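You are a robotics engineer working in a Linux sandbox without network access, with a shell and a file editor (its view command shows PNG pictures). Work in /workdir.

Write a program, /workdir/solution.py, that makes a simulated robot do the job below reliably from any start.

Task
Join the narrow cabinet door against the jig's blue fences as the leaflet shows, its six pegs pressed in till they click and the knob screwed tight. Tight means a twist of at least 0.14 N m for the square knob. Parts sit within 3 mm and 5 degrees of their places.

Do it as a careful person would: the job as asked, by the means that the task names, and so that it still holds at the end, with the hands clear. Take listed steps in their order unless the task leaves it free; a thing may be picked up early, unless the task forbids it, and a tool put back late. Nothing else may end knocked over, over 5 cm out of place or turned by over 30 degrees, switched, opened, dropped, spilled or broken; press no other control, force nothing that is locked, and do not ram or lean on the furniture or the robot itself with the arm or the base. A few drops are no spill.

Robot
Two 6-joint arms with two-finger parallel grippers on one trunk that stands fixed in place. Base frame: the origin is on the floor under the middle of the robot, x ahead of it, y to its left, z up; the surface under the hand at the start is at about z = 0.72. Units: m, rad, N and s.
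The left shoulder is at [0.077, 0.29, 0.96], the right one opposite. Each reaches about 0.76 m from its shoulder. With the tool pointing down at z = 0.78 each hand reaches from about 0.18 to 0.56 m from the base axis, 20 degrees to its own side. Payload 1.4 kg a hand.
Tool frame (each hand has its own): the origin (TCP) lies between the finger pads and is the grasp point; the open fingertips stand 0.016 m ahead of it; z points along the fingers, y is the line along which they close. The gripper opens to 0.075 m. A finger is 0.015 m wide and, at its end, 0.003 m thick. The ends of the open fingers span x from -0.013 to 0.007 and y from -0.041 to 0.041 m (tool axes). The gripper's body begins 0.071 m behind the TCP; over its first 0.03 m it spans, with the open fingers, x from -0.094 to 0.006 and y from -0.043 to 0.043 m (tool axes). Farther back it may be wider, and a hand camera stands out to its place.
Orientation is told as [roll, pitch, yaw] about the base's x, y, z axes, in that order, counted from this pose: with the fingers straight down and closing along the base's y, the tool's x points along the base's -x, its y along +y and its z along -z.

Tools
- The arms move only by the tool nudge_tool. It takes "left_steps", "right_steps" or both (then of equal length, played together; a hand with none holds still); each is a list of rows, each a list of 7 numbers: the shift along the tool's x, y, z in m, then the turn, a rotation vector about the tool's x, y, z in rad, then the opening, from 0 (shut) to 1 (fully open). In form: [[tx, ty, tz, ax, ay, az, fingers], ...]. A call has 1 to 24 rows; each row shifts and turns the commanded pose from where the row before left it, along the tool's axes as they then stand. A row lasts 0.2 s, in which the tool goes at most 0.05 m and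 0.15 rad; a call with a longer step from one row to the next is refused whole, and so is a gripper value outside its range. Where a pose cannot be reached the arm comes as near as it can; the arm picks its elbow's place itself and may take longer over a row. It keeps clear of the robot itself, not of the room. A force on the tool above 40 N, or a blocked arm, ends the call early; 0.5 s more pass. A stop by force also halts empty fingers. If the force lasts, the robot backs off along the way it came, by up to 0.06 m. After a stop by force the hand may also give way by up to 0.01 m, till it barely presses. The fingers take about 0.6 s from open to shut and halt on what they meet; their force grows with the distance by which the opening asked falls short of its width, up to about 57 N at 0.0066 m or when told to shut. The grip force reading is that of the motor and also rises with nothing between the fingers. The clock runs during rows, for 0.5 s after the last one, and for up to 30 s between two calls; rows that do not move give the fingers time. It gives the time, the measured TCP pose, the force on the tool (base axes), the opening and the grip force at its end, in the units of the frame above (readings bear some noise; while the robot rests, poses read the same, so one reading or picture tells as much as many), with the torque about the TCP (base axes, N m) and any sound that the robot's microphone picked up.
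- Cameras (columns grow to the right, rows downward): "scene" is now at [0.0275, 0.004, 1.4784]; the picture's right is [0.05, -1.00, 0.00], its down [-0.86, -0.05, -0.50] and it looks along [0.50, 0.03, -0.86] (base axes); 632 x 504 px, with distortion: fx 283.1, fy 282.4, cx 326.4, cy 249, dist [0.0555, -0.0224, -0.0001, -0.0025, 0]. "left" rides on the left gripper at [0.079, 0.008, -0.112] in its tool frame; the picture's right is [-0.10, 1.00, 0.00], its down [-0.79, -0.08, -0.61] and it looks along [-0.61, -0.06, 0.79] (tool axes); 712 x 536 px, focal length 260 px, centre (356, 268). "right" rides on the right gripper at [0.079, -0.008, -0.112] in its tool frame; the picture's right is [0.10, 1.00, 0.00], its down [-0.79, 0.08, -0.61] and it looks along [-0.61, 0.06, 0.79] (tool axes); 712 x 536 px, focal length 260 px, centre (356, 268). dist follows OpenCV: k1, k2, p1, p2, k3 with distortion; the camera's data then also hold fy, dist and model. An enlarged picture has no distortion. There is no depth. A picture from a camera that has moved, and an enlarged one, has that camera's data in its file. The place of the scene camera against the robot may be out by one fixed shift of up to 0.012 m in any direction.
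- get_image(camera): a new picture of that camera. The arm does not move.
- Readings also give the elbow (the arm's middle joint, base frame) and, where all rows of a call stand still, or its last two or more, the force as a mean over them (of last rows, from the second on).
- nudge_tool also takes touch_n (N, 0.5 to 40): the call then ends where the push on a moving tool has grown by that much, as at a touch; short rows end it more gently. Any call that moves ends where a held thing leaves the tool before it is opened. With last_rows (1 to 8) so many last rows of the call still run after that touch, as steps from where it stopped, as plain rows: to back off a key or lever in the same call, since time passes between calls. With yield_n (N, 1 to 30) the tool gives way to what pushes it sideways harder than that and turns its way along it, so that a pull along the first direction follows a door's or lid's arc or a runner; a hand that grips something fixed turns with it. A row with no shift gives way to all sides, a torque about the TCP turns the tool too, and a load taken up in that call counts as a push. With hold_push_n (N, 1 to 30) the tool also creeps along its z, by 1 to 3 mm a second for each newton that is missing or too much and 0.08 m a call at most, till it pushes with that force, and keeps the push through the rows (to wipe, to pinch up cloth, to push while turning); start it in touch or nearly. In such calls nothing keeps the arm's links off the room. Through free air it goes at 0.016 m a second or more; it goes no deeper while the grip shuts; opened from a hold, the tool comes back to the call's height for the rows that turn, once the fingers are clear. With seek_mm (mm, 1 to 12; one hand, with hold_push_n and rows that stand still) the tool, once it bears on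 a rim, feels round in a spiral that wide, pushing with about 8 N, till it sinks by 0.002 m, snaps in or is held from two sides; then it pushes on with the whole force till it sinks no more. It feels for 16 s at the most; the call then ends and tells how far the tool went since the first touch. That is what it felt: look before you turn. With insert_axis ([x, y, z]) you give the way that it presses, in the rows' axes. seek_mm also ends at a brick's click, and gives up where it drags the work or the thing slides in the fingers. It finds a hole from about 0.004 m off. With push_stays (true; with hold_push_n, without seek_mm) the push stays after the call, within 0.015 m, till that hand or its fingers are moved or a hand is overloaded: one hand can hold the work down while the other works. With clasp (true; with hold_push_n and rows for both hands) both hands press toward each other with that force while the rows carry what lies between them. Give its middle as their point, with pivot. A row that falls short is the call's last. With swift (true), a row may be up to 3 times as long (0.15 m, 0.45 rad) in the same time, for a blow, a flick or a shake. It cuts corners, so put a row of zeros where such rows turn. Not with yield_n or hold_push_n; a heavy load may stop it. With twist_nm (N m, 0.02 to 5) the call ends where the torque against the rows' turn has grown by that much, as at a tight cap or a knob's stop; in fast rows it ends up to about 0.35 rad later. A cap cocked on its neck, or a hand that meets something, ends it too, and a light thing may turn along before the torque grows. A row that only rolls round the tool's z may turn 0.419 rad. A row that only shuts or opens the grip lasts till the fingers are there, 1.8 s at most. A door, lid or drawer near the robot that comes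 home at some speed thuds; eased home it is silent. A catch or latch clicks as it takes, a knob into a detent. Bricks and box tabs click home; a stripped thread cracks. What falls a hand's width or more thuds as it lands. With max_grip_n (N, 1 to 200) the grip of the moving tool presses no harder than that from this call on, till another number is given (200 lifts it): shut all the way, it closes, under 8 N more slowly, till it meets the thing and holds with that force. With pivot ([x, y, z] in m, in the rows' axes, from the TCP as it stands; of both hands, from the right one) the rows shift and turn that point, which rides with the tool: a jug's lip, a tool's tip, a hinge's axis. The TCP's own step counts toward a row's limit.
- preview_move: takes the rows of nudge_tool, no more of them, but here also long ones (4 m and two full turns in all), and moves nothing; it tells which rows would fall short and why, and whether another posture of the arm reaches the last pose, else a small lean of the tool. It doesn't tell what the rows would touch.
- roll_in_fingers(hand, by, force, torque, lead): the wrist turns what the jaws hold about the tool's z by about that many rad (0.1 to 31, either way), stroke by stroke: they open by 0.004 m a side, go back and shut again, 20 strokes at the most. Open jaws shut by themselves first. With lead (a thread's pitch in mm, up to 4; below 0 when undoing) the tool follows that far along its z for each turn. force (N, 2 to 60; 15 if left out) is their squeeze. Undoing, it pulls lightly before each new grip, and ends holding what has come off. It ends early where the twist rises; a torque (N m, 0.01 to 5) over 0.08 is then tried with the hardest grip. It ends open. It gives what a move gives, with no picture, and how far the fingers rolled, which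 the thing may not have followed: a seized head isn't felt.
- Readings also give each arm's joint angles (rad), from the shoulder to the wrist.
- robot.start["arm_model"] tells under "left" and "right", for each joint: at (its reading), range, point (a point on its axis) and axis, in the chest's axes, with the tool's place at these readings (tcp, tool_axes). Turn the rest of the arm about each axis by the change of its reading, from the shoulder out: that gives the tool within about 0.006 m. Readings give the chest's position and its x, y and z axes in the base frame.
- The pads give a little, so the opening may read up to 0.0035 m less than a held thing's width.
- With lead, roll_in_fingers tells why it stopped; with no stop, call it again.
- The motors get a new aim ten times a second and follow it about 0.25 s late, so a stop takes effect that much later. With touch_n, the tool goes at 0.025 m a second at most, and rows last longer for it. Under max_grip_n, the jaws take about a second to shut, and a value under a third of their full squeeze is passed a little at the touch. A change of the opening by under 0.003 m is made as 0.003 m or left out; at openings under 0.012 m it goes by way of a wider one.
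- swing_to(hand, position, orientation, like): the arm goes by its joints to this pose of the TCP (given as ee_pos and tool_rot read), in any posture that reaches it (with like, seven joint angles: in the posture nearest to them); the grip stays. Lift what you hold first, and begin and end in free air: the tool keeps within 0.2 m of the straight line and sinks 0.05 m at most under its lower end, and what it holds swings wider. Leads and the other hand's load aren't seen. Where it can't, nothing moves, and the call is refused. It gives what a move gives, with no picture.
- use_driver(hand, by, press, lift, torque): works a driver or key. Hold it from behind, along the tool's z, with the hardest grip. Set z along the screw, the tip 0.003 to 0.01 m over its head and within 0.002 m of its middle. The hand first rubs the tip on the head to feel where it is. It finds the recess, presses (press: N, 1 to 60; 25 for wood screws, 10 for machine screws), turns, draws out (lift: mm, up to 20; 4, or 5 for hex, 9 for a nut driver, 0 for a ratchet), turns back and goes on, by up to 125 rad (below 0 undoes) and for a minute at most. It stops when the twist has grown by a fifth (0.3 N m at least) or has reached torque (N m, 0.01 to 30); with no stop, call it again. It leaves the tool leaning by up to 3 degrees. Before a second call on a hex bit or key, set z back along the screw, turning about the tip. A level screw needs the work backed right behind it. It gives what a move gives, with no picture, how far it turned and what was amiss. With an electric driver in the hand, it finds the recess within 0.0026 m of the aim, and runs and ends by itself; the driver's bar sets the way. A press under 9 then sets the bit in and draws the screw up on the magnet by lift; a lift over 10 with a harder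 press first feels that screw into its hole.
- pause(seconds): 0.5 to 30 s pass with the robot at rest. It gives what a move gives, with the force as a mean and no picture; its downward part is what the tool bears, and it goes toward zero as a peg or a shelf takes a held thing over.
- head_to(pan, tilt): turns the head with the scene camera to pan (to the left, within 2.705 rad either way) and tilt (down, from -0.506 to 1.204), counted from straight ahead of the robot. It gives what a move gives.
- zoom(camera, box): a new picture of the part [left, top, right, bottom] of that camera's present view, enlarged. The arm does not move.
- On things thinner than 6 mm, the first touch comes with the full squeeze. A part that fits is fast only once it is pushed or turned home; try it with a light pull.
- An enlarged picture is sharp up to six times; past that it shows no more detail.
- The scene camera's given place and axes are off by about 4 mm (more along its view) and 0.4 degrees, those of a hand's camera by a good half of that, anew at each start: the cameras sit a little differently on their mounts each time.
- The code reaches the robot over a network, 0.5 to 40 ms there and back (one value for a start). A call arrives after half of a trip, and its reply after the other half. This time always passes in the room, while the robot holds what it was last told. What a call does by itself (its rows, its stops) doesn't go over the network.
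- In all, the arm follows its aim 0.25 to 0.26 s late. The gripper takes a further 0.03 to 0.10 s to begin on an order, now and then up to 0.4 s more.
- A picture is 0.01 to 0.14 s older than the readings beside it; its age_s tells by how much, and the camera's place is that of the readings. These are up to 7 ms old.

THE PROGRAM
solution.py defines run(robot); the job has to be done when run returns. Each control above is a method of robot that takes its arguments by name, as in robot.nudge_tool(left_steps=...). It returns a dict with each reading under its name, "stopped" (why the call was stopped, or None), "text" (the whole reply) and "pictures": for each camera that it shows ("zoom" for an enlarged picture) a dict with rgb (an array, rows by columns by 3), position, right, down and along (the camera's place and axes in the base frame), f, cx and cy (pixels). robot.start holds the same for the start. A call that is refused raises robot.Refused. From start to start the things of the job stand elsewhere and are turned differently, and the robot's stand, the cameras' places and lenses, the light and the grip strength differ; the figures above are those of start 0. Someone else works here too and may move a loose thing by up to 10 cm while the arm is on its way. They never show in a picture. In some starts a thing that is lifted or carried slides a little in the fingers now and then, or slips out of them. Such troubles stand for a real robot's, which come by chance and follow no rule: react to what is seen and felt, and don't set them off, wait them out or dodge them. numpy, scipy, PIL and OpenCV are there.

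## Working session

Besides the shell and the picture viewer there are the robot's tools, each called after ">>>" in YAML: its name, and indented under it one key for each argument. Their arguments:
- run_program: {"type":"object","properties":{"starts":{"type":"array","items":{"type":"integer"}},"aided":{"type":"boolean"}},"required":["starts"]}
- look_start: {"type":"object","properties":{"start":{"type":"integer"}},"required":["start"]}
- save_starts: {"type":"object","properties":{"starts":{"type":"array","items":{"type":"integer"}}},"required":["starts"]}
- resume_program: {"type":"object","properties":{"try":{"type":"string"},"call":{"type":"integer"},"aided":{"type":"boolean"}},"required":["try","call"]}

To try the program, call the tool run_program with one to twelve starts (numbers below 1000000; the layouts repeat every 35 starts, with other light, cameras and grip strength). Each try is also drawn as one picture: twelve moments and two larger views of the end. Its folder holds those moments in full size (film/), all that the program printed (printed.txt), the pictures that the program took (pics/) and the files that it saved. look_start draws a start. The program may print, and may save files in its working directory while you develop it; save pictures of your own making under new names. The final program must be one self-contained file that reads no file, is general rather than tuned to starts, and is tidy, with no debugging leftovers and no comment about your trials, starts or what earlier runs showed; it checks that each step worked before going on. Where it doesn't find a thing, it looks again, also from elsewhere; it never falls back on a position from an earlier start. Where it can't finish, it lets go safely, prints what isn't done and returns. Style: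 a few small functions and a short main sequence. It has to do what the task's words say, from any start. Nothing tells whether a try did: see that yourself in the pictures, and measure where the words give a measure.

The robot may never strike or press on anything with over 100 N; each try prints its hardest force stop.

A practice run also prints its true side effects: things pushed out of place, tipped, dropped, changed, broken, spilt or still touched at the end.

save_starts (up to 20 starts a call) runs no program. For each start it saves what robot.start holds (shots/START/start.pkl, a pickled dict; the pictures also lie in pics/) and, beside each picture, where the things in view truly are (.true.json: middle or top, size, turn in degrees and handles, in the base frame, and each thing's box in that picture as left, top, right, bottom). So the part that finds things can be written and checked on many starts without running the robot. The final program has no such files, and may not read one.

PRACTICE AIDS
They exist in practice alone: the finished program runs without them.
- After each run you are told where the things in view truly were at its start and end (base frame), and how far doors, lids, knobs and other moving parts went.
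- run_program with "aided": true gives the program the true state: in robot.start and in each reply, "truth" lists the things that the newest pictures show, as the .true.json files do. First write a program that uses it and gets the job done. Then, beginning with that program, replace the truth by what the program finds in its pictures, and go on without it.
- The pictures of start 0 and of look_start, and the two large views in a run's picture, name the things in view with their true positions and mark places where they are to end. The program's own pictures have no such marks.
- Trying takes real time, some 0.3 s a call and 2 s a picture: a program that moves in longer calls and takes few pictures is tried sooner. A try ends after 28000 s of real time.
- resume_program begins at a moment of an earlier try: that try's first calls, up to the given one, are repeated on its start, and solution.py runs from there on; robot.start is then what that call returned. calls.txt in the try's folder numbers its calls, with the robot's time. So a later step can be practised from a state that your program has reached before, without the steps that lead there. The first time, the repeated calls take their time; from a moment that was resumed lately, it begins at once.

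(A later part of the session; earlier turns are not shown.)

>>> run_program:
  starts: [244,263,224,225,226,227,229,230,231,233,234,237]
  aided: false

```text
start 244: the program ran to its end; ended at 2869 s after 2103 calls; force stops 1, the hardest at 45 N; side effects: none; picture: runs/057_start244/film.png
truly, at the start (base frame, m): door stile middle [0.411, 0.06, 0.729], turned -90.0 degrees; door stile middle [0.326, 0.049, 0.729], turned 91.0 degrees; door rail middle [0.319, 0.29, 0.729], turned 6.0 degrees; door rail middle [0.42, 0.39, 0.729], turned -51.0 degrees; knob rail middle [0.458, 0.285, 0.735], turned -68.0 degrees; raised panel middle [0.334, -0.262, 0.729], turned 104.0 degrees; raised panel middle [0.444, -0.201, 0.729], turned 94.0 degrees; walnut peg middle [0.505, -0.193, 0.727], turned 10.0 degrees; walnut peg middle [0.379, -0.155, 0.727], turned -149.0 degrees; walnut peg middle [0.622, -0.341, 0.727], turned -131.0 degrees; walnut peg middle [0.75, -0.194, 0.727], turned -11.0 degrees; walnut peg middle [0.657, -0.211, 0.727], turned 49.0 degrees; walnut peg middle [0.476, -0.291, 0.727], turned -119.0 degrees; square knob middle [0.511, 0.435, 0.732], turned 25.0 degrees; peg holder middle [0.575, -0.23, 0.729], turned -90.0 degrees
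truly, at the end (base frame, m): door stile middle [0.604, 0.06, 0.741], turned -90.0 degrees; door stile middle [0.516, 0.059, 0.741], turned 90.0 degrees; door rail middle [0.56, 0.205, 0.741], turned 90.0 degrees; door rail middle [0.56, 0.06, 0.741], turned -90.0 degrees; knob rail middle [0.56, -0.085, 0.747], turned -90.0 degrees; raised panel middle [0.56, 0.132, 0.741], turned 90.0 degrees; raised panel middle [0.56, -0.013, 0.741], turned 90.0 degrees; walnut peg middle [0.525, 0.059, 0.751], turned -120.0 degrees; walnut peg middle [0.595, 0.06, 0.751], turned 114.0 degrees; walnut peg middle [0.595, 0.205, 0.75], turned 180.0 degrees; walnut peg middle [0.525, 0.204, 0.75], turned -87.0 degrees; walnut peg middle [0.595, -0.085, 0.751], turned -107.0 degrees; walnut peg middle [0.525, -0.086, 0.751], turned -136.0 degrees; square knob middle [0.56, -0.085, 0.764], turned -60.0 degrees
truly, parts that move: right hall chest top drawer slides from 0 (shut) to 250 (open) mm: 0 at the start, 0 to 0 on the way, 0 at the end

start 263: the program ran to its end; ended at 2878 s after 2193 calls; force stops 0; side effects: none; picture: runs/057_start263/film.png
truly, at the start (base frame, m): door stile middle [0.417, 0.142, 0.729], turned -90.0 degrees; door stile middle [0.353, 0.107, 0.729], turned 89.0 degrees; door rail middle [0.529, 0.469, 0.729], turned -89.0 degrees; door rail middle [0.368, 0.387, 0.729], turned -115.0 degrees; knob rail middle [0.527, 0.373, 0.735], turned 114.0 degrees; raised panel middle [0.544, -0.364, 0.729], turned 12.0 degrees; raised panel middle [0.383, -0.176, 0.729], turned -100.0 degrees; walnut peg middle [0.498, -0.11, 0.727], turned 102.0 degrees; walnut peg middle [0.471, -0.192, 0.727], turned -141.0 degrees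; walnut peg middle [0.384, -0.272, 0.727], turned 173.0 degrees; walnut peg middle [0.742, -0.101, 0.727], turned 73.0 degrees; walnut peg middle [0.703, -0.142, 0.727], turned 20.0 degrees; walnut peg middle [0.647, -0.247, 0.727], turned 6.0 degrees; square knob middle [0.629, 0.439, 0.732], turned 93.0 degrees; peg holder middle [0.575, -0.18, 0.729], turned -90.0 degrees
truly, at the end (base frame, m): door stile middle [0.604, 0.11, 0.741], turned -90.0 degrees; door stile middle [0.516, 0.109, 0.741], turned 90.0 degrees; door rail middle [0.56, 0.11, 0.741], turned 90.0 degrees; door rail middle [0.56, 0.255, 0.741], turned -90.0 degrees; knob rail middle [0.56, -0.035, 0.747], turned 90.0 degrees; raised panel middle [0.56, 0.037, 0.741], turned 90.0 degrees; raised panel middle [0.56, 0.182, 0.741], turned -90.0 degrees; walnut peg middle [0.525, -0.036, 0.751], turned -139.0 degrees; walnut peg middle [0.595, 0.11, 0.751], turned -166.0 degrees; walnut peg middle [0.595, -0.035, 0.75], turned -134.0 degrees; walnut peg middle [0.525, 0.254, 0.751], turned 165.0 degrees; walnut peg middle [0.595, 0.255, 0.75], turned 119.0 degrees; walnut peg middle [0.525, 0.109, 0.751], turned 164.0 degrees; square knob middle [0.56, -0.035, 0.764], turned 61.0 degrees
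truly, parts that move: right hall chest top drawer slides from 0 (shut) to 250 (open) mm: 0 at the start, 0 to 0 on the way, 0 at the end

start 224: the program ran to its end; ended at 2455 s after 1800 calls; force stops 0; side effects: none; picture: runs/057_start224/film.png
truly, at the start (base frame, m): door stile middle [0.31, 0.161, 0.729], turned -89.0 degrees; door stile middle [0.247, 0.14, 0.729], turned 90.0 degrees; door rail middle [0.32, 0.477, 0.729], turned 166.0 degrees; door rail middle [0.288, 0.386, 0.729], turned 99.0 degrees; knob rail middle [0.419, 0.436, 0.735], turned -61.0 degrees; raised panel middle [0.352, -0.287, 0.729], turned -166.0 degrees; raised panel middle [0.325, -0.103, 0.729], turned -69.0 degrees; walnut peg middle [0.446, -0.043, 0.727], turned 166.0 degrees; walnut peg middle [0.396, -0.17, 0.727], turned 130.0 degrees; walnut peg middle [0.489, -0.26, 0.727], turned -24.0 degrees; walnut peg middle [0.57, -0.091, 0.727], turned 38.0 degrees; walnut peg middle [0.532, -0.1, 0.727], turned -97.0 degrees; walnut peg middle [0.585, -0.234, 0.727], turned 120.0 degrees; square knob middle [0.571, 0.44, 0.732], turned -37.0 degrees; peg holder middle [0.475, -0.13, 0.729], turned -90.0 degrees; leaflet middle [0.715, 0.035, 0.853], turned -85.0 degrees
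truly, at the end (base frame, m): door stile middle [0.504, 0.16, 0.741], turned -90.0 degrees; door stile middle [0.416, 0.159, 0.741], turned 90.0 degrees; door rail middle [0.46, 0.16, 0.741], turned 91.0 degrees; door rail middle [0.46, 0.305, 0.741], turned 91.0 degrees; knob rail middle [0.46, 0.015, 0.747], turned -89.0 degrees; raised panel middle [0.46, 0.087, 0.741], turned -90.0 degrees; raised panel middle [0.46, 0.232, 0.741], turned -90.0 degrees; walnut peg middle [0.495, 0.305, 0.75], turned 91.0 degrees; walnut peg middle [0.495, 0.16, 0.75], turned -164.0 degrees; walnut peg middle [0.495, 0.015, 0.75], turned -79.0 degrees; walnut peg middle [0.425, 0.014, 0.751], turned -75.0 degrees; walnut peg middle [0.425, 0.304, 0.75], turned 121.0 degrees; walnut peg middle [0.425, 0.159, 0.75], turned -134.0 degrees; square knob middle [0.46, 0.015, 0.764], turned -119.0 degrees; small teal t-shirt middle [0.437, -0.561, 0.746], its own corners (two of the hem, then the upper outer ends) [[0.455, -0.569, 0.721], [0.421, -0.51, 0.721], [0.399, -0.474, 0.725], [0.503, -0.634, 0.721]], the middle of its top edge [0.437, -0.446, 0.721], 24% lying open

start 225: the program ran to its end; ended at 2569 s after 1896 calls; force stops 0; side effects: none; picture: runs/057_start225/film.png
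truly, at the start (base frame, m): door stile middle [0.415, 0.192, 0.729], turned -92.0 degrees; door stile middle [0.33, 0.163, 0.729], turned 89.0 degrees; door rail middle [0.624, 0.382, 0.729], turned 116.0 degrees; door rail middle [0.397, 0.451, 0.729], turned 60.0 degrees; knob rail middle [0.764, 0.398, 0.735], turned -67.0 degrees; raised panel middle [0.347, -0.232, 0.729], turned -81.0 degrees; raised panel middle [0.429, -0.176, 0.729], turned -87.0 degrees; walnut peg middle [0.404, -0.096, 0.727], turned -3.0 degrees; walnut peg middle [0.497, -0.14, 0.727], turned -106.0 degrees; walnut peg middle [0.493, -0.212, 0.727], turned 17.0 degrees; walnut peg middle [0.616, -0.086, 0.727], turned 170.0 degrees; walnut peg middle [0.6, -0.18, 0.737], turned -90.0 degrees; walnut peg middle [0.668, -0.164, 0.727], turned -159.0 degrees; square knob middle [0.494, 0.372, 0.732], turned 133.0 degrees; small teal t-shirt middle [0.537, -0.611, 0.746], its own corners (two of the hem, then the upper outer ends) [[0.555, -0.619, 0.721], [0.521, -0.56, 0.721], [0.499, -0.524, 0.725], [0.603, -0.684, 0.721]], the middle of its top edge [0.537, -0.496, 0.721], 24% lying open
truly, at the end (base frame, m): door stile middle [0.604, 0.11, 0.741], turned -90.0 degrees; door stile middle [0.516, 0.11, 0.741], turned 90.0 degrees; door rail middle [0.56, 0.11, 0.741], turned 90.0 degrees; door rail middle [0.56, 0.255, 0.741], turned 90.0 degrees; knob rail middle [0.56, -0.035, 0.747], turned -90.0 degrees; raised panel middle [0.56, 0.182, 0.741], turned -90.0 degrees; raised panel middle [0.559, 0.037, 0.741], turned -90.0 degrees; walnut peg middle [0.595, 0.11, 0.75], turned -102.0 degrees; walnut peg middle [0.525, 0.11, 0.75], turned -124.0 degrees; walnut peg middle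 [0.525, -0.035, 0.75], turned 134.0 degrees; walnut peg middle [0.525, 0.255, 0.751], turned 152.0 degrees; walnut peg middle [0.595, -0.035, 0.751], turned -75.0 degrees; walnut peg middle [0.595, 0.255, 0.75], turned 164.0 degrees; square knob middle [0.56, -0.035, 0.764], turned 60.0 degrees

start 226: the program ran to its end; ended at 2366 s after 1779 calls; force stops 0; side effects: none; picture: runs/057_start226/film.png
truly, at the start (base frame, m): door stile middle [0.361, 0.06, 0.729], turned -90.0 degrees; door stile middle [0.282, 0.071, 0.729], turned 87.0 degrees; door rail middle [0.372, 0.413, 0.729], turned -85.0 degrees; door rail middle [0.373, 0.325, 0.729], turned 135.0 degrees; knob rail middle [0.567, 0.365, 0.735], turned 65.0 degrees; raised panel middle [0.34, -0.357, 0.729], turned -1.0 degrees; raised panel middle [0.554, -0.385, 0.729], turned -164.0 degrees; walnut peg middle [0.396, -0.112, 0.731], turned -167.0 degrees; walnut peg middle [0.513, -0.242, 0.737], turned -86.0 degrees; walnut peg middle [0.389, -0.221, 0.727], turned -175.0 degrees; walnut peg middle [0.482, -0.148, 0.727], turned 39.0 degrees; walnut peg middle [0.563, -0.239, 0.737], turned -86.0 degrees; walnut peg middle [0.566, -0.285, 0.737], turned -86.0 degrees; square knob middle [0.476, 0.332, 0.732], turned -76.0 degrees; small teal t-shirt middle [0.487, -0.661, 0.746], its own corners (two of the hem, then the upper outer ends) [[0.505, -0.669, 0.721], [0.471, -0.61, 0.721], [0.449, -0.574, 0.725], [0.553, -0.734, 0.721]], the middle of its top edge [0.487, -0.546, 0.721], 24% lying open
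truly, at the end (base frame, m): door stile middle [0.554, 0.059, 0.741], turned -90.0 degrees; door stile middle [0.466, 0.058, 0.741], turned 90.0 degrees; door rail middle [0.51, 0.059, 0.741], turned -90.0 degrees; door rail middle [0.51, 0.204, 0.741], turned 90.0 degrees; knob rail middle [0.51, -0.086, 0.747], turned 90.0 degrees; raised panel middle [0.51, 0.131, 0.741], turned 90.0 degrees; raised panel middle [0.51, -0.014, 0.741], turned -90.0 degrees; walnut peg middle [0.545, 0.204, 0.75], turned 48.0 degrees; walnut peg middle [0.475, 0.203, 0.751], turned -11.0 degrees; walnut peg middle [0.545, 0.059, 0.75], turned -165.0 degrees; walnut peg middle [0.475, 0.058, 0.751], turned 134.0 degrees; walnut peg middle [0.475, -0.087, 0.75], turned -74.0 degrees; walnut peg middle [0.545, -0.086, 0.75], turned -47.0 degrees; square knob middle [0.51, -0.086, 0.764], turned -135.0 degrees; small teal t-shirt middle [0.487, -0.661, 0.746], its own corners (two of the hem, then the upper outer ends) [[0.505, -0.669, 0.721], [0.471, -0.61, 0.721], [0.449, -0.574, 0.725], [0.553, -0.734, 0.721]], the middle of its top edge [0.487, -0.546, 0.721], 24% lying open
truly, parts that move: right hall chest top drawer slides from 0 (shut) to 250 (open) mm: 0 at the start, 0 to 0 on the way, 0 at the end

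start 227: the program ran to its end; ended at 2190 s after 1598 calls; force stops 0; side effects: none; picture: runs/057_start227/film.png
truly, at the start (base frame, m): door stile middle [0.26, 0.063, 0.729], turned -89.0 degrees; door stile middle [0.196, 0.071, 0.729], turned 90.0 degrees; door rail middle [0.303, 0.323, 0.729], turned 95.0 degrees; door rail middle [0.212, 0.324, 0.729], turned 176.0 degrees; knob rail middle [0.425, 0.31, 0.735], turned 110.0 degrees; raised panel middle [0.346, -0.4, 0.729], turned 141.0 degrees; raised panel middle [0.285, -0.259, 0.729], turned 92.0 degrees; walnut peg middle [0.355, -0.174, 0.727], turned -136.0 degrees; walnut peg middle [0.347, -0.218, 0.727], turned -145.0 degrees; walnut peg middle [0.272, -0.162, 0.727], turned 96.0 degrees; walnut peg middle [0.45, -0.184, 0.737], turned -90.0 degrees; walnut peg middle [0.511, -0.184, 0.727], turned -114.0 degrees; walnut peg middle [0.618, -0.309, 0.727], turned -20.0 degrees; square knob middle [0.568, 0.31, 0.732], turned 128.0 degrees; peg holder middle [0.425, -0.23, 0.729], turned -90.0 degrees; leaflet middle [0.653, -0.042, 0.853], turned -86.0 degrees
truly, at the end (base frame, m): door stile middle [0.454, 0.06, 0.741], turned -90.0 degrees; door stile middle [0.366, 0.059, 0.741], turned 90.0 degrees; door rail middle [0.41, 0.205, 0.741], turned 91.0 degrees; door rail middle [0.41, 0.06, 0.741], turned -89.0 degrees; knob rail middle [0.41, -0.085, 0.747], turned 91.0 degrees; raised panel middle [0.41, 0.132, 0.741], turned -90.0 degrees; raised panel middle [0.41, -0.013, 0.741], turned 90.0 degrees; walnut peg middle [0.375, -0.086, 0.751], turned 119.0 degrees; walnut peg middle [0.445, 0.06, 0.751], turned -151.0 degrees; walnut peg middle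 [0.375, 0.059, 0.751], turned -118.0 degrees; walnut peg middle [0.445, -0.085, 0.751], turned -75.0 degrees; walnut peg middle [0.445, 0.205, 0.75], turned 68.0 degrees; walnut peg middle [0.375, 0.204, 0.751], turned 105.0 degrees; square knob middle [0.41, -0.085, 0.764], turned 46.0 degrees; small teal t-shirt middle [0.387, -0.661, 0.746], its own corners (two of the hem, then the upper outer ends) [[0.405, -0.669, 0.721], [0.371, -0.61, 0.721], [0.349, -0.574, 0.725], [0.453, -0.734, 0.721]], the middle of its top edge [0.387, -0.546, 0.721], 24% lying open

start 229: the program ran to its end; ended at 2207 s after 1637 calls; force stops 0; side effects: none; picture: runs/057_start229/film.png
truly, at the start (base frame, m): door stile middle [0.371, 0.023, 0.729], turned -91.0 degrees; door stile middle [0.276, -0.016, 0.729], turned 87.0 degrees; door rail middle [0.332, 0.255, 0.729], turned -92.0 degrees; door rail middle [0.323, 0.355, 0.729], turned -6.0 degrees; knob rail middle [0.518, 0.379, 0.735], turned 131.0 degrees; raised panel middle [0.347, -0.307, 0.729], turned 60.0 degrees; raised panel middle [0.533, -0.416, 0.729], turned -4.0 degrees; walnut peg middle [0.458, -0.152, 0.727], turned 171.0 degrees; walnut peg middle [0.36, -0.214, 0.727], turned 64.0 degrees; walnut peg middle [0.516, -0.263, 0.737], turned -89.0 degrees; walnut peg middle [0.624, -0.039, 0.727], turned 92.0 degrees; walnut peg middle [0.565, -0.217, 0.737], turned -89.0 degrees; walnut peg middle [0.651, -0.233, 0.727], turned 134.0 degrees; square knob middle [0.541, 0.267, 0.733], turned 171.0 degrees; peg holder middle [0.54, -0.217, 0.729], turned -89.0 degrees
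truly, at the end (base frame, m): door stile middle [0.554, 0.06, 0.741], turned -90.0 degrees; door stile middle [0.466, 0.059, 0.741], turned 90.0 degrees; door rail middle [0.51, 0.205, 0.741], turned -90.0 degrees; door rail middle [0.51, 0.06, 0.741], turned -90.0 degrees; knob rail middle [0.51, -0.085, 0.747], turned 90.0 degrees; raised panel middle [0.51, -0.013, 0.741], turned 90.0 degrees; raised panel middle [0.51, 0.132, 0.741], turned 90.0 degrees; walnut peg middle [0.475, 0.059, 0.751], turned 162.0 degrees; walnut peg middle [0.545, 0.06, 0.75], turned 180.0 degrees; walnut peg middle [0.545, -0.085, 0.75], turned -58.0 degrees; walnut peg middle [0.475, 0.204, 0.751], turned -151.0 degrees; walnut peg middle [0.475, -0.086, 0.751], turned -76.0 degrees; walnut peg middle [0.545, 0.205, 0.751], turned 78.0 degrees; square knob middle [0.51, -0.085, 0.764], turned -134.0 degrees; small teal t-shirt middle [0.487, -0.661, 0.746], its own corners (two of the hem, then the upper outer ends) [[0.505, -0.669, 0.721], [0.471, -0.61, 0.721], [0.449, -0.574, 0.725], [0.553, -0.734, 0.721]], the middle of its top edge [0.487, -0.546, 0.721], 24% lying open
truly, parts that move: right hall chest top drawer slides from 0 (shut) to 250 (open) mm: 0 at the start, 0 to 0 on the way, 0 at the end

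start 230: the program ran to its end; ended at 2418 s after 1725 calls; force stops 0; side effects: none; picture: runs/057_start230/film.png
truly, at the start (base frame, m): door stile middle [0.412, 0.113, 0.729], turned -91.0 degrees; door stile middle [0.339, 0.1, 0.729], turned 94.0 degrees; door rail middle [0.525, 0.454, 0.729], turned -93.0 degrees; door rail middle [0.659, 0.377, 0.729], turned 144.0 degrees; knob rail middle [0.407, 0.398, 0.735], turned -125.0 degrees; raised panel middle [0.566, -0.322, 0.729], turned 42.0 degrees; raised panel middle [0.428, -0.269, 0.729], turned -43.0 degrees; walnut peg middle [0.452, -0.114, 0.727], turned -171.0 degrees; walnut peg middle [0.513, -0.181, 0.727], turned 109.0 degrees; walnut peg middle [0.55, -0.226, 0.737], turned -90.0 degrees; walnut peg middle [0.655, -0.116, 0.727], turned -154.0 degrees; walnut peg middle [0.6, -0.18, 0.737], turned -90.0 degrees; walnut peg middle [0.692, -0.203, 0.727], turned 99.0 degrees; square knob middle [0.646, 0.479, 0.732], turned -8.0 degrees; small teal t-shirt middle [0.537, -0.611, 0.746], its own corners (two of the hem, then the upper outer ends) [[0.555, -0.619, 0.721], [0.521, -0.56, 0.721], [0.499, -0.524, 0.725], [0.603, -0.684, 0.721]], the middle of its top edge [0.537, -0.496, 0.721], 24% lying open
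truly, at the end (base frame, m): door stile middle [0.604, 0.109, 0.741], turned -90.0 degrees; door stile middle [0.516, 0.11, 0.741], turned 90.0 degrees; door rail middle [0.56, 0.109, 0.741], turned 90.0 degrees; door rail middle [0.56, 0.254, 0.741], turned 90.0 degrees; knob rail middle [0.56, -0.036, 0.747], turned -90.0 degrees; raised panel middle [0.56, 0.037, 0.741], turned 90.0 degrees; raised panel middle [0.56, 0.182, 0.741], turned -90.0 degrees; walnut peg middle [0.595, 0.109, 0.75], turned -134.0 degrees; walnut peg middle [0.525, 0.11, 0.75], turned 166.0 degrees; walnut peg middle [0.595, -0.036, 0.75], turned -75.0 degrees; walnut peg middle [0.595, 0.254, 0.75], turned 164.0 degrees; walnut peg middle [0.525, -0.035, 0.751], turned -75.0 degrees; walnut peg middle [0.525, 0.255, 0.75], turned -136.0 degrees; square knob middle [0.56, -0.036, 0.764], turned -120.0 degrees
truly, parts that move: right hall chest top drawer slides from 0 (shut) to 250 (open) mm: 0 at the start, 0 to 0 on the way, 0 at the end

start 231: the program ran to its end; ended at 2834 s after 2085 calls; force stops 0; side effects: none; picture: runs/057_start231/film.png
truly, at the start (base frame, m): door stile middle [0.363, 0.152, 0.729], turned -90.0 degrees; door stile middle [0.298, 0.086, 0.729], turned 92.0 degrees; door rail middle [0.321, 0.464, 0.729], turned 66.0 degrees; door rail middle [0.284, 0.362, 0.729], turned 162.0 degrees; knob rail middle [0.473, 0.416, 0.735], turned 163.0 degrees; raised panel middle [0.301, -0.196, 0.729], turned -2.0 degrees; raised panel middle [0.406, -0.329, 0.729], turned -126.0 degrees; walnut peg middle [0.358, -0.085, 0.727], turned 97.0 degrees; walnut peg middle [0.425, -0.133, 0.727], turned 110.0 degrees; walnut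 peg middle [0.599, -0.313, 0.727], turned 113.0 degrees; walnut peg middle [0.58, -0.153, 0.727], turned 94.0 degrees; walnut peg middle [0.55, -0.18, 0.737], turned -90.0 degrees; walnut peg middle [0.498, -0.293, 0.727], turned 160.0 degrees; square knob middle [0.579, 0.354, 0.732], turned 65.0 degrees; peg holder middle [0.525, -0.18, 0.729], turned -90.0 degrees; leaflet middle [0.712, 0.014, 0.853], turned -90.0 degrees
truly, at the end (base frame, m): door stile middle [0.554, 0.11, 0.741], turned -90.0 degrees; door stile middle [0.466, 0.109, 0.741], turned 90.0 degrees; door rail middle [0.51, 0.255, 0.741], turned 90.0 degrees; door rail middle [0.51, 0.11, 0.741], turned 90.0 degrees; knob rail middle [0.51, -0.035, 0.747], turned 90.0 degrees; raised panel middle [0.51, 0.037, 0.741], turned -90.0 degrees; raised panel middle [0.51, 0.182, 0.741], turned -90.0 degrees; walnut peg middle [0.475, -0.036, 0.75], turned -60.0 degrees; walnut peg middle [0.475, 0.109, 0.751], turned -91.0 degrees; walnut peg middle [0.545, 0.255, 0.75], turned 106.0 degrees; walnut peg middle [0.475, 0.254, 0.75], turned 117.0 degrees; walnut peg middle [0.545, -0.035, 0.751], turned -75.0 degrees; walnut peg middle [0.545, 0.11, 0.75], turned -149.0 degrees; square knob middle [0.51, -0.035, 0.764], turned 46.0 degrees; small teal t-shirt middle [0.487, -0.611, 0.746], its own corners (two of the hem, then the upper outer ends) [[0.505, -0.619, 0.721], [0.471, -0.56, 0.721], [0.449, -0.524, 0.725], [0.553, -0.684, 0.721]], the middle of its top edge [0.487, -0.496, 0.721], 24% lying open

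start 233: the program ran to its end; ended at 2495 s after 1841 calls; force stops 0; side effects: none; picture: runs/057_start233/film.png
truly, at the start (base frame, m): door stile middle [0.369, 0.058, 0.729], turned -89.0 degrees; door stile middle [0.294, 0.019, 0.729], turned 93.0 degrees; door rail middle [0.299, 0.4, 0.729], turned -127.0 degrees; door rail middle [0.298, 0.284, 0.729], turned 179.0 degrees; knob rail middle [0.613, 0.386, 0.735], turned -170.0 degrees; raised panel middle [0.325, -0.335, 0.729], turned 129.0 degrees; raised panel middle [0.399, -0.19, 0.729], turned 104.0 degrees; walnut peg middle [0.504, -0.145, 0.727], turned 127.0 degrees; walnut peg middle [0.412, -0.28, 0.727], turned -82.0 degrees; walnut peg middle [0.466, -0.34, 0.727], turned 121.0 degrees; walnut peg middle [0.686, -0.171, 0.727], turned -18.0 degrees; walnut peg middle [0.634, -0.205, 0.727], turned 135.0 degrees; walnut peg middle [0.701, -0.247, 0.727], turned 24.0 degrees; square knob middle [0.513, 0.314, 0.732], turned 154.0 degrees; peg holder middle [0.525, -0.23, 0.729], turned -90.0 degrees; leaflet middle [0.728, 0.093, 0.853], turned -94.0 degrees
truly, at the end (base frame, m): door stile middle [0.554, 0.059, 0.741], turned -90.0 degrees; door stile middle [0.466, 0.06, 0.741], turned 90.0 degrees; door rail middle [0.51, 0.059, 0.741], turned -90.0 degrees; door rail middle [0.51, 0.204, 0.741], turned -90.0 degrees; knob rail middle [0.51, -0.086, 0.747], turned 90.0 degrees; raised panel middle [0.51, -0.013, 0.741], turned -90.0 degrees; raised panel middle [0.51, 0.132, 0.741], turned 90.0 degrees; walnut peg middle [0.545, 0.204, 0.75], turned 108.0 degrees; walnut peg middle [0.545, -0.086, 0.75], turned 108.0 degrees; walnut peg middle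 [0.475, -0.085, 0.751], turned 178.0 degrees; walnut peg middle [0.475, 0.205, 0.751], turned 137.0 degrees; walnut peg middle [0.475, 0.06, 0.751], turned -120.0 degrees; walnut peg middle [0.545, 0.059, 0.75], turned 165.0 degrees; square knob middle [0.51, -0.086, 0.764], turned 135.0 degrees; small teal t-shirt middle [0.487, -0.661, 0.746], its own corners (two of the hem, then the upper outer ends) [[0.505, -0.669, 0.721], [0.471, -0.61, 0.721], [0.449, -0.574, 0.725], [0.553, -0.734, 0.721]], the middle of its top edge [0.487, -0.546, 0.721], 24% lying open
truly, parts that move: right hall chest top drawer slides from 0 (shut) to 250 (open) mm: 0 at the start, 0 to 0 on the way, 0 at the end

start 234: the program ran to its end; ended at 3861 s after 2755 calls; force stops 1, the hardest at 40 N; side effects: none; picture: runs/057_start234/film.png
truly, at the start (base frame, m): door stile middle [0.411, 0.11, 0.729], turned -90.0 degrees; door stile middle [0.334, 0.13, 0.729], turned 88.0 degrees; door rail middle [0.448, 0.331, 0.729], turned 79.0 degrees; door rail middle [0.331, 0.364, 0.729], turned -76.0 degrees; knob rail middle [0.517, 0.428, 0.735], turned -41.0 degrees; raised panel middle [0.41, -0.35, 0.729], turned 7.0 degrees; raised panel middle [0.41, -0.142, 0.729], turned -105.0 degrees; walnut peg middle [0.493, -0.15, 0.727], turned -133.0 degrees; walnut peg middle [0.51, -0.195, 0.727], turned 13.0 degrees; walnut peg middle [0.434, -0.268, 0.727], turned -113.0 degrees; walnut peg middle [0.511, -0.099, 0.727], turned -35.0 degrees; walnut peg middle [0.516, -0.239, 0.727], turned 87.0 degrees; walnut peg middle [0.678, -0.308, 0.727], turned 32.0 degrees; square knob middle [0.742, 0.409, 0.732], turned -40.0 degrees; peg holder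 middle [0.585, -0.207, 0.729], turned -92.0 degrees
truly, at the end (base frame, m): door stile middle [0.604, 0.109, 0.741], turned -90.0 degrees; door stile middle [0.516, 0.11, 0.741], turned 90.0 degrees; door rail middle [0.56, 0.109, 0.741], turned 90.0 degrees; door rail middle [0.56, 0.255, 0.741], turned -90.0 degrees; knob rail middle [0.56, -0.035, 0.747], turned -90.0 degrees; raised panel middle [0.56, 0.037, 0.741], turned 90.0 degrees; raised panel middle [0.56, 0.182, 0.741], turned -90.0 degrees; walnut peg middle [0.595, 0.254, 0.75], turned 30.0 degrees; walnut peg middle [0.525, 0.255, 0.75], turned 179.0 degrees; walnut peg middle [0.595, -0.036, 0.75], turned -136.0 degrees; walnut peg middle [0.525, 0.11, 0.751], turned -164.0 degrees; walnut peg middle [0.595, 0.109, 0.751], turned -165.0 degrees; walnut peg middle [0.525, -0.035, 0.75], turned 118.0 degrees; square knob middle [0.56, -0.035, 0.764], turned -30.0 degrees
truly, parts that move: right hall chest top drawer slides from 0 (shut) to 250 (open) mm: 0 at the start, 0 to 0 on the way, 0 at the end

start 237: the program ran to its end; ended at 2406 s after 1793 calls; force stops 0; side effects: none; picture: runs/057_start237/film.png
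truly, at the start (base frame, m): door stile middle [0.311, -0.04, 0.729], turned -90.0 degrees; door stile middle [0.235, -0.06, 0.729], turned 87.0 degrees; door rail middle [0.314, 0.272, 0.729], turned -110.0 degrees; door rail middle [0.275, 0.174, 0.729], turned 76.0 degrees; knob rail middle [0.567, 0.253, 0.735], turned 77.0 degrees; raised panel middle [0.481, -0.508, 0.729], turned 133.0 degrees; raised panel middle [0.322, -0.438, 0.729], turned 153.0 degrees; walnut peg middle [0.302, -0.302, 0.727], turned -132.0 degrees; walnut peg middle [0.45, -0.33, 0.737], turned -90.0 degrees; walnut peg middle [0.45, -0.376, 0.737], turned -90.0 degrees; walnut peg middle [0.563, -0.269, 0.727], turned -149.0 degrees; walnut peg middle [0.574, -0.226, 0.727], turned -49.0 degrees; walnut peg middle [0.562, -0.375, 0.727], turned -97.0 degrees; square knob middle [0.42, 0.193, 0.732], turned -147.0 degrees; peg holder middle [0.475, -0.33, 0.729], turned -90.0 degrees; leaflet middle [0.709, -0.171, 0.853], turned -92.0 degrees
truly, at the end (base frame, m): door stile middle [0.504, -0.04, 0.741], turned -90.0 degrees; door stile middle [0.416, -0.04, 0.741], turned 90.0 degrees; door rail middle [0.46, 0.105, 0.741], turned -90.0 degrees; door rail middle [0.46, -0.04, 0.741], turned -90.0 degrees; knob rail middle [0.46, -0.185, 0.747], turned 90.0 degrees; raised panel middle [0.46, -0.113, 0.741], turned -90.0 degrees; raised panel middle [0.46, 0.032, 0.741], turned -90.0 degrees; walnut peg middle [0.425, -0.185, 0.75], turned 165.0 degrees; walnut peg middle [0.495, -0.185, 0.751], turned 16.0 degrees; walnut peg middle [0.495, 0.105, 0.75], turned 116.0 degrees; walnut peg middle [0.425, -0.04, 0.751], turned -135.0 degrees; walnut peg middle [0.425, 0.105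, 0.75], turned 86.0 degrees; walnut peg middle [0.495, -0.04, 0.75], turned 164.0 degrees; square knob middle [0.46, -0.185, 0.764], turned 150.0 degrees; small teal t-shirt middle [0.437, -0.761, 0.746], its own corners (two of the hem, then the upper outer ends) [[0.455, -0.769, 0.721], [0.421, -0.71, 0.721], [0.399, -0.674, 0.725], [0.503, -0.834, 0.721]], the middle of its top edge [0.437, -0.646, 0.721], 24% lying open
truly, parts that move: right hall chest top drawer slides from 0 (shut) to 250 (open) mm: 0 at the start, 0 to 0 on the way, 0 at the end
```

```bash
cd /workdir; cmp solution.py final_057.py && echo "solution.py unchanged"; ls runs/057_start234; wc -c runs/057_*/printed.txt; head -5 runs/057_start234/calls.txt | cut -c1-300; tail -25 runs/057_start234/calls.txt | cut -c1-260
```

```text
solution.py unchanged
calls.txt
film
film.png
pics
printed.txt
solution.py
0 runs/057_start224/printed.txt
0 runs/057_start225/printed.txt
0 runs/057_start226/printed.txt
0 runs/057_start227/printed.txt
0 runs/057_start229/printed.txt
0 runs/057_start230/printed.txt
0 runs/057_start231/printed.txt
0 runs/057_start233/printed.txt
0 runs/057_start234/printed.txt
0 runs/057_start237/printed.txt
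0 runs/057_start244/printed.txt
0 runs/057_start263/printed.txt
0 total
1 1.9 s swing_to
2 3.6 s swing_to
3 4.7 s head_to
4 4.7 s get_image
5 4.7 s zoom
2731 3831.8 s swing_to
2732 3832.9 s nudge_tool
2733 3834.4 s nudge_tool
2734 3834.4 s get_image
2735 3834.4 s zoom
2736 3836.3 s nudge_tool
2737 3838.0 s swing_to
2738 3838.1 s zoom
2739 3844.4 s nudge_tool
2740 3844.4 s get_image
2741 3846.4 s nudge_tool
2742 3847.3 s nudge_tool
2743 3848.2 s nudge_tool
2744 3849.1 s nudge_tool
2745 3850.1 s nudge_tool
2746 3851.0 s nudge_tool
2747 3851.9 s nudge_tool
2748 3852.8 s nudge_tool
2749 3853.7 s nudge_tool
2750 3855.0 s nudge_tool
2751 3856.6 s nudge_tool
2752 3858.1 s nudge_tool
2753 3859.6 s nudge_tool
2754 3861.4 s swing_to
2755 3861.4 s zoom
```

View /workdir/runs/057_start234/film.png

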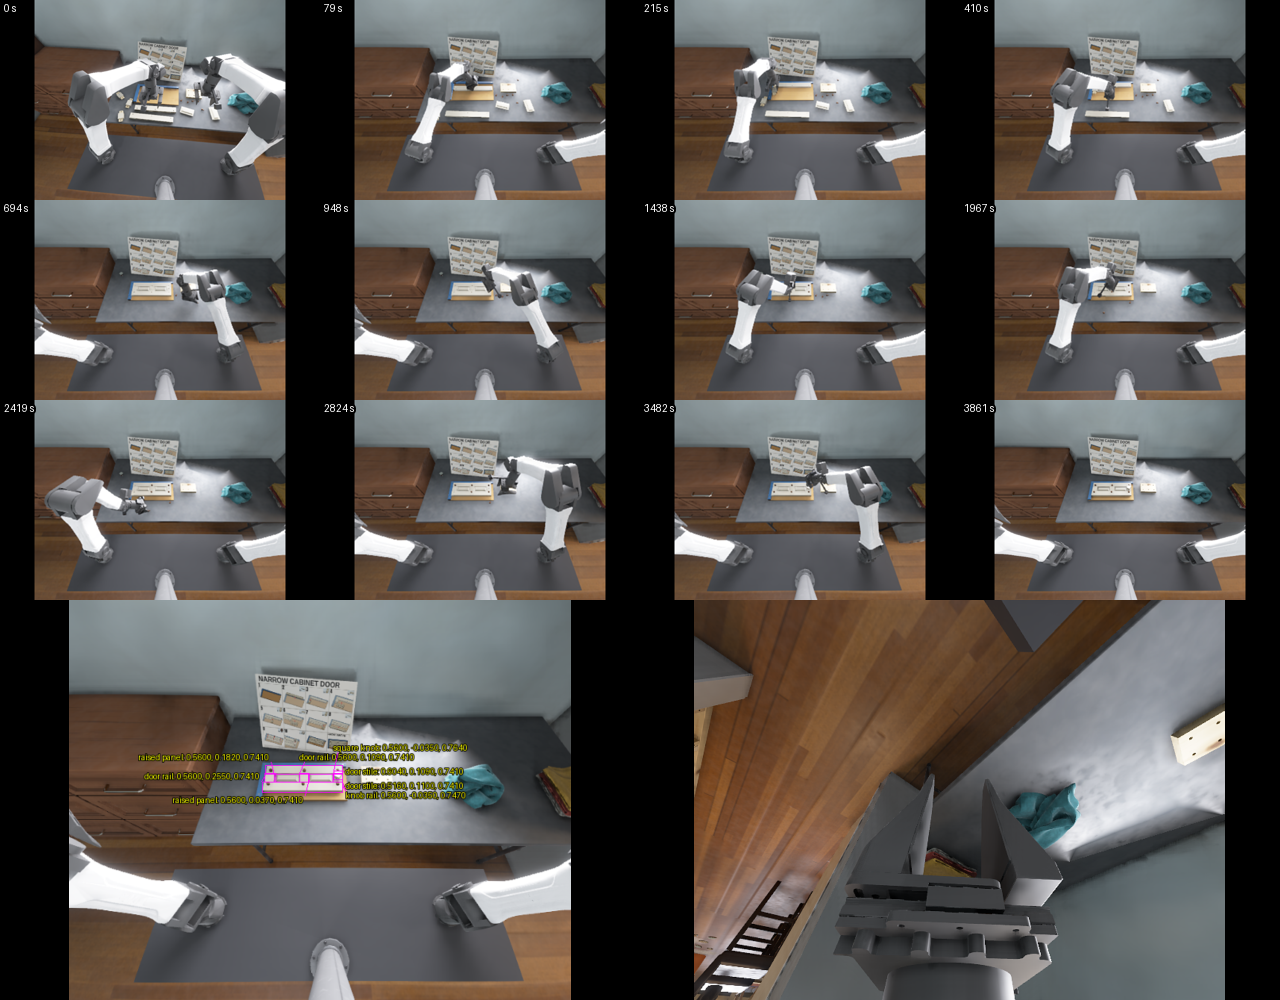

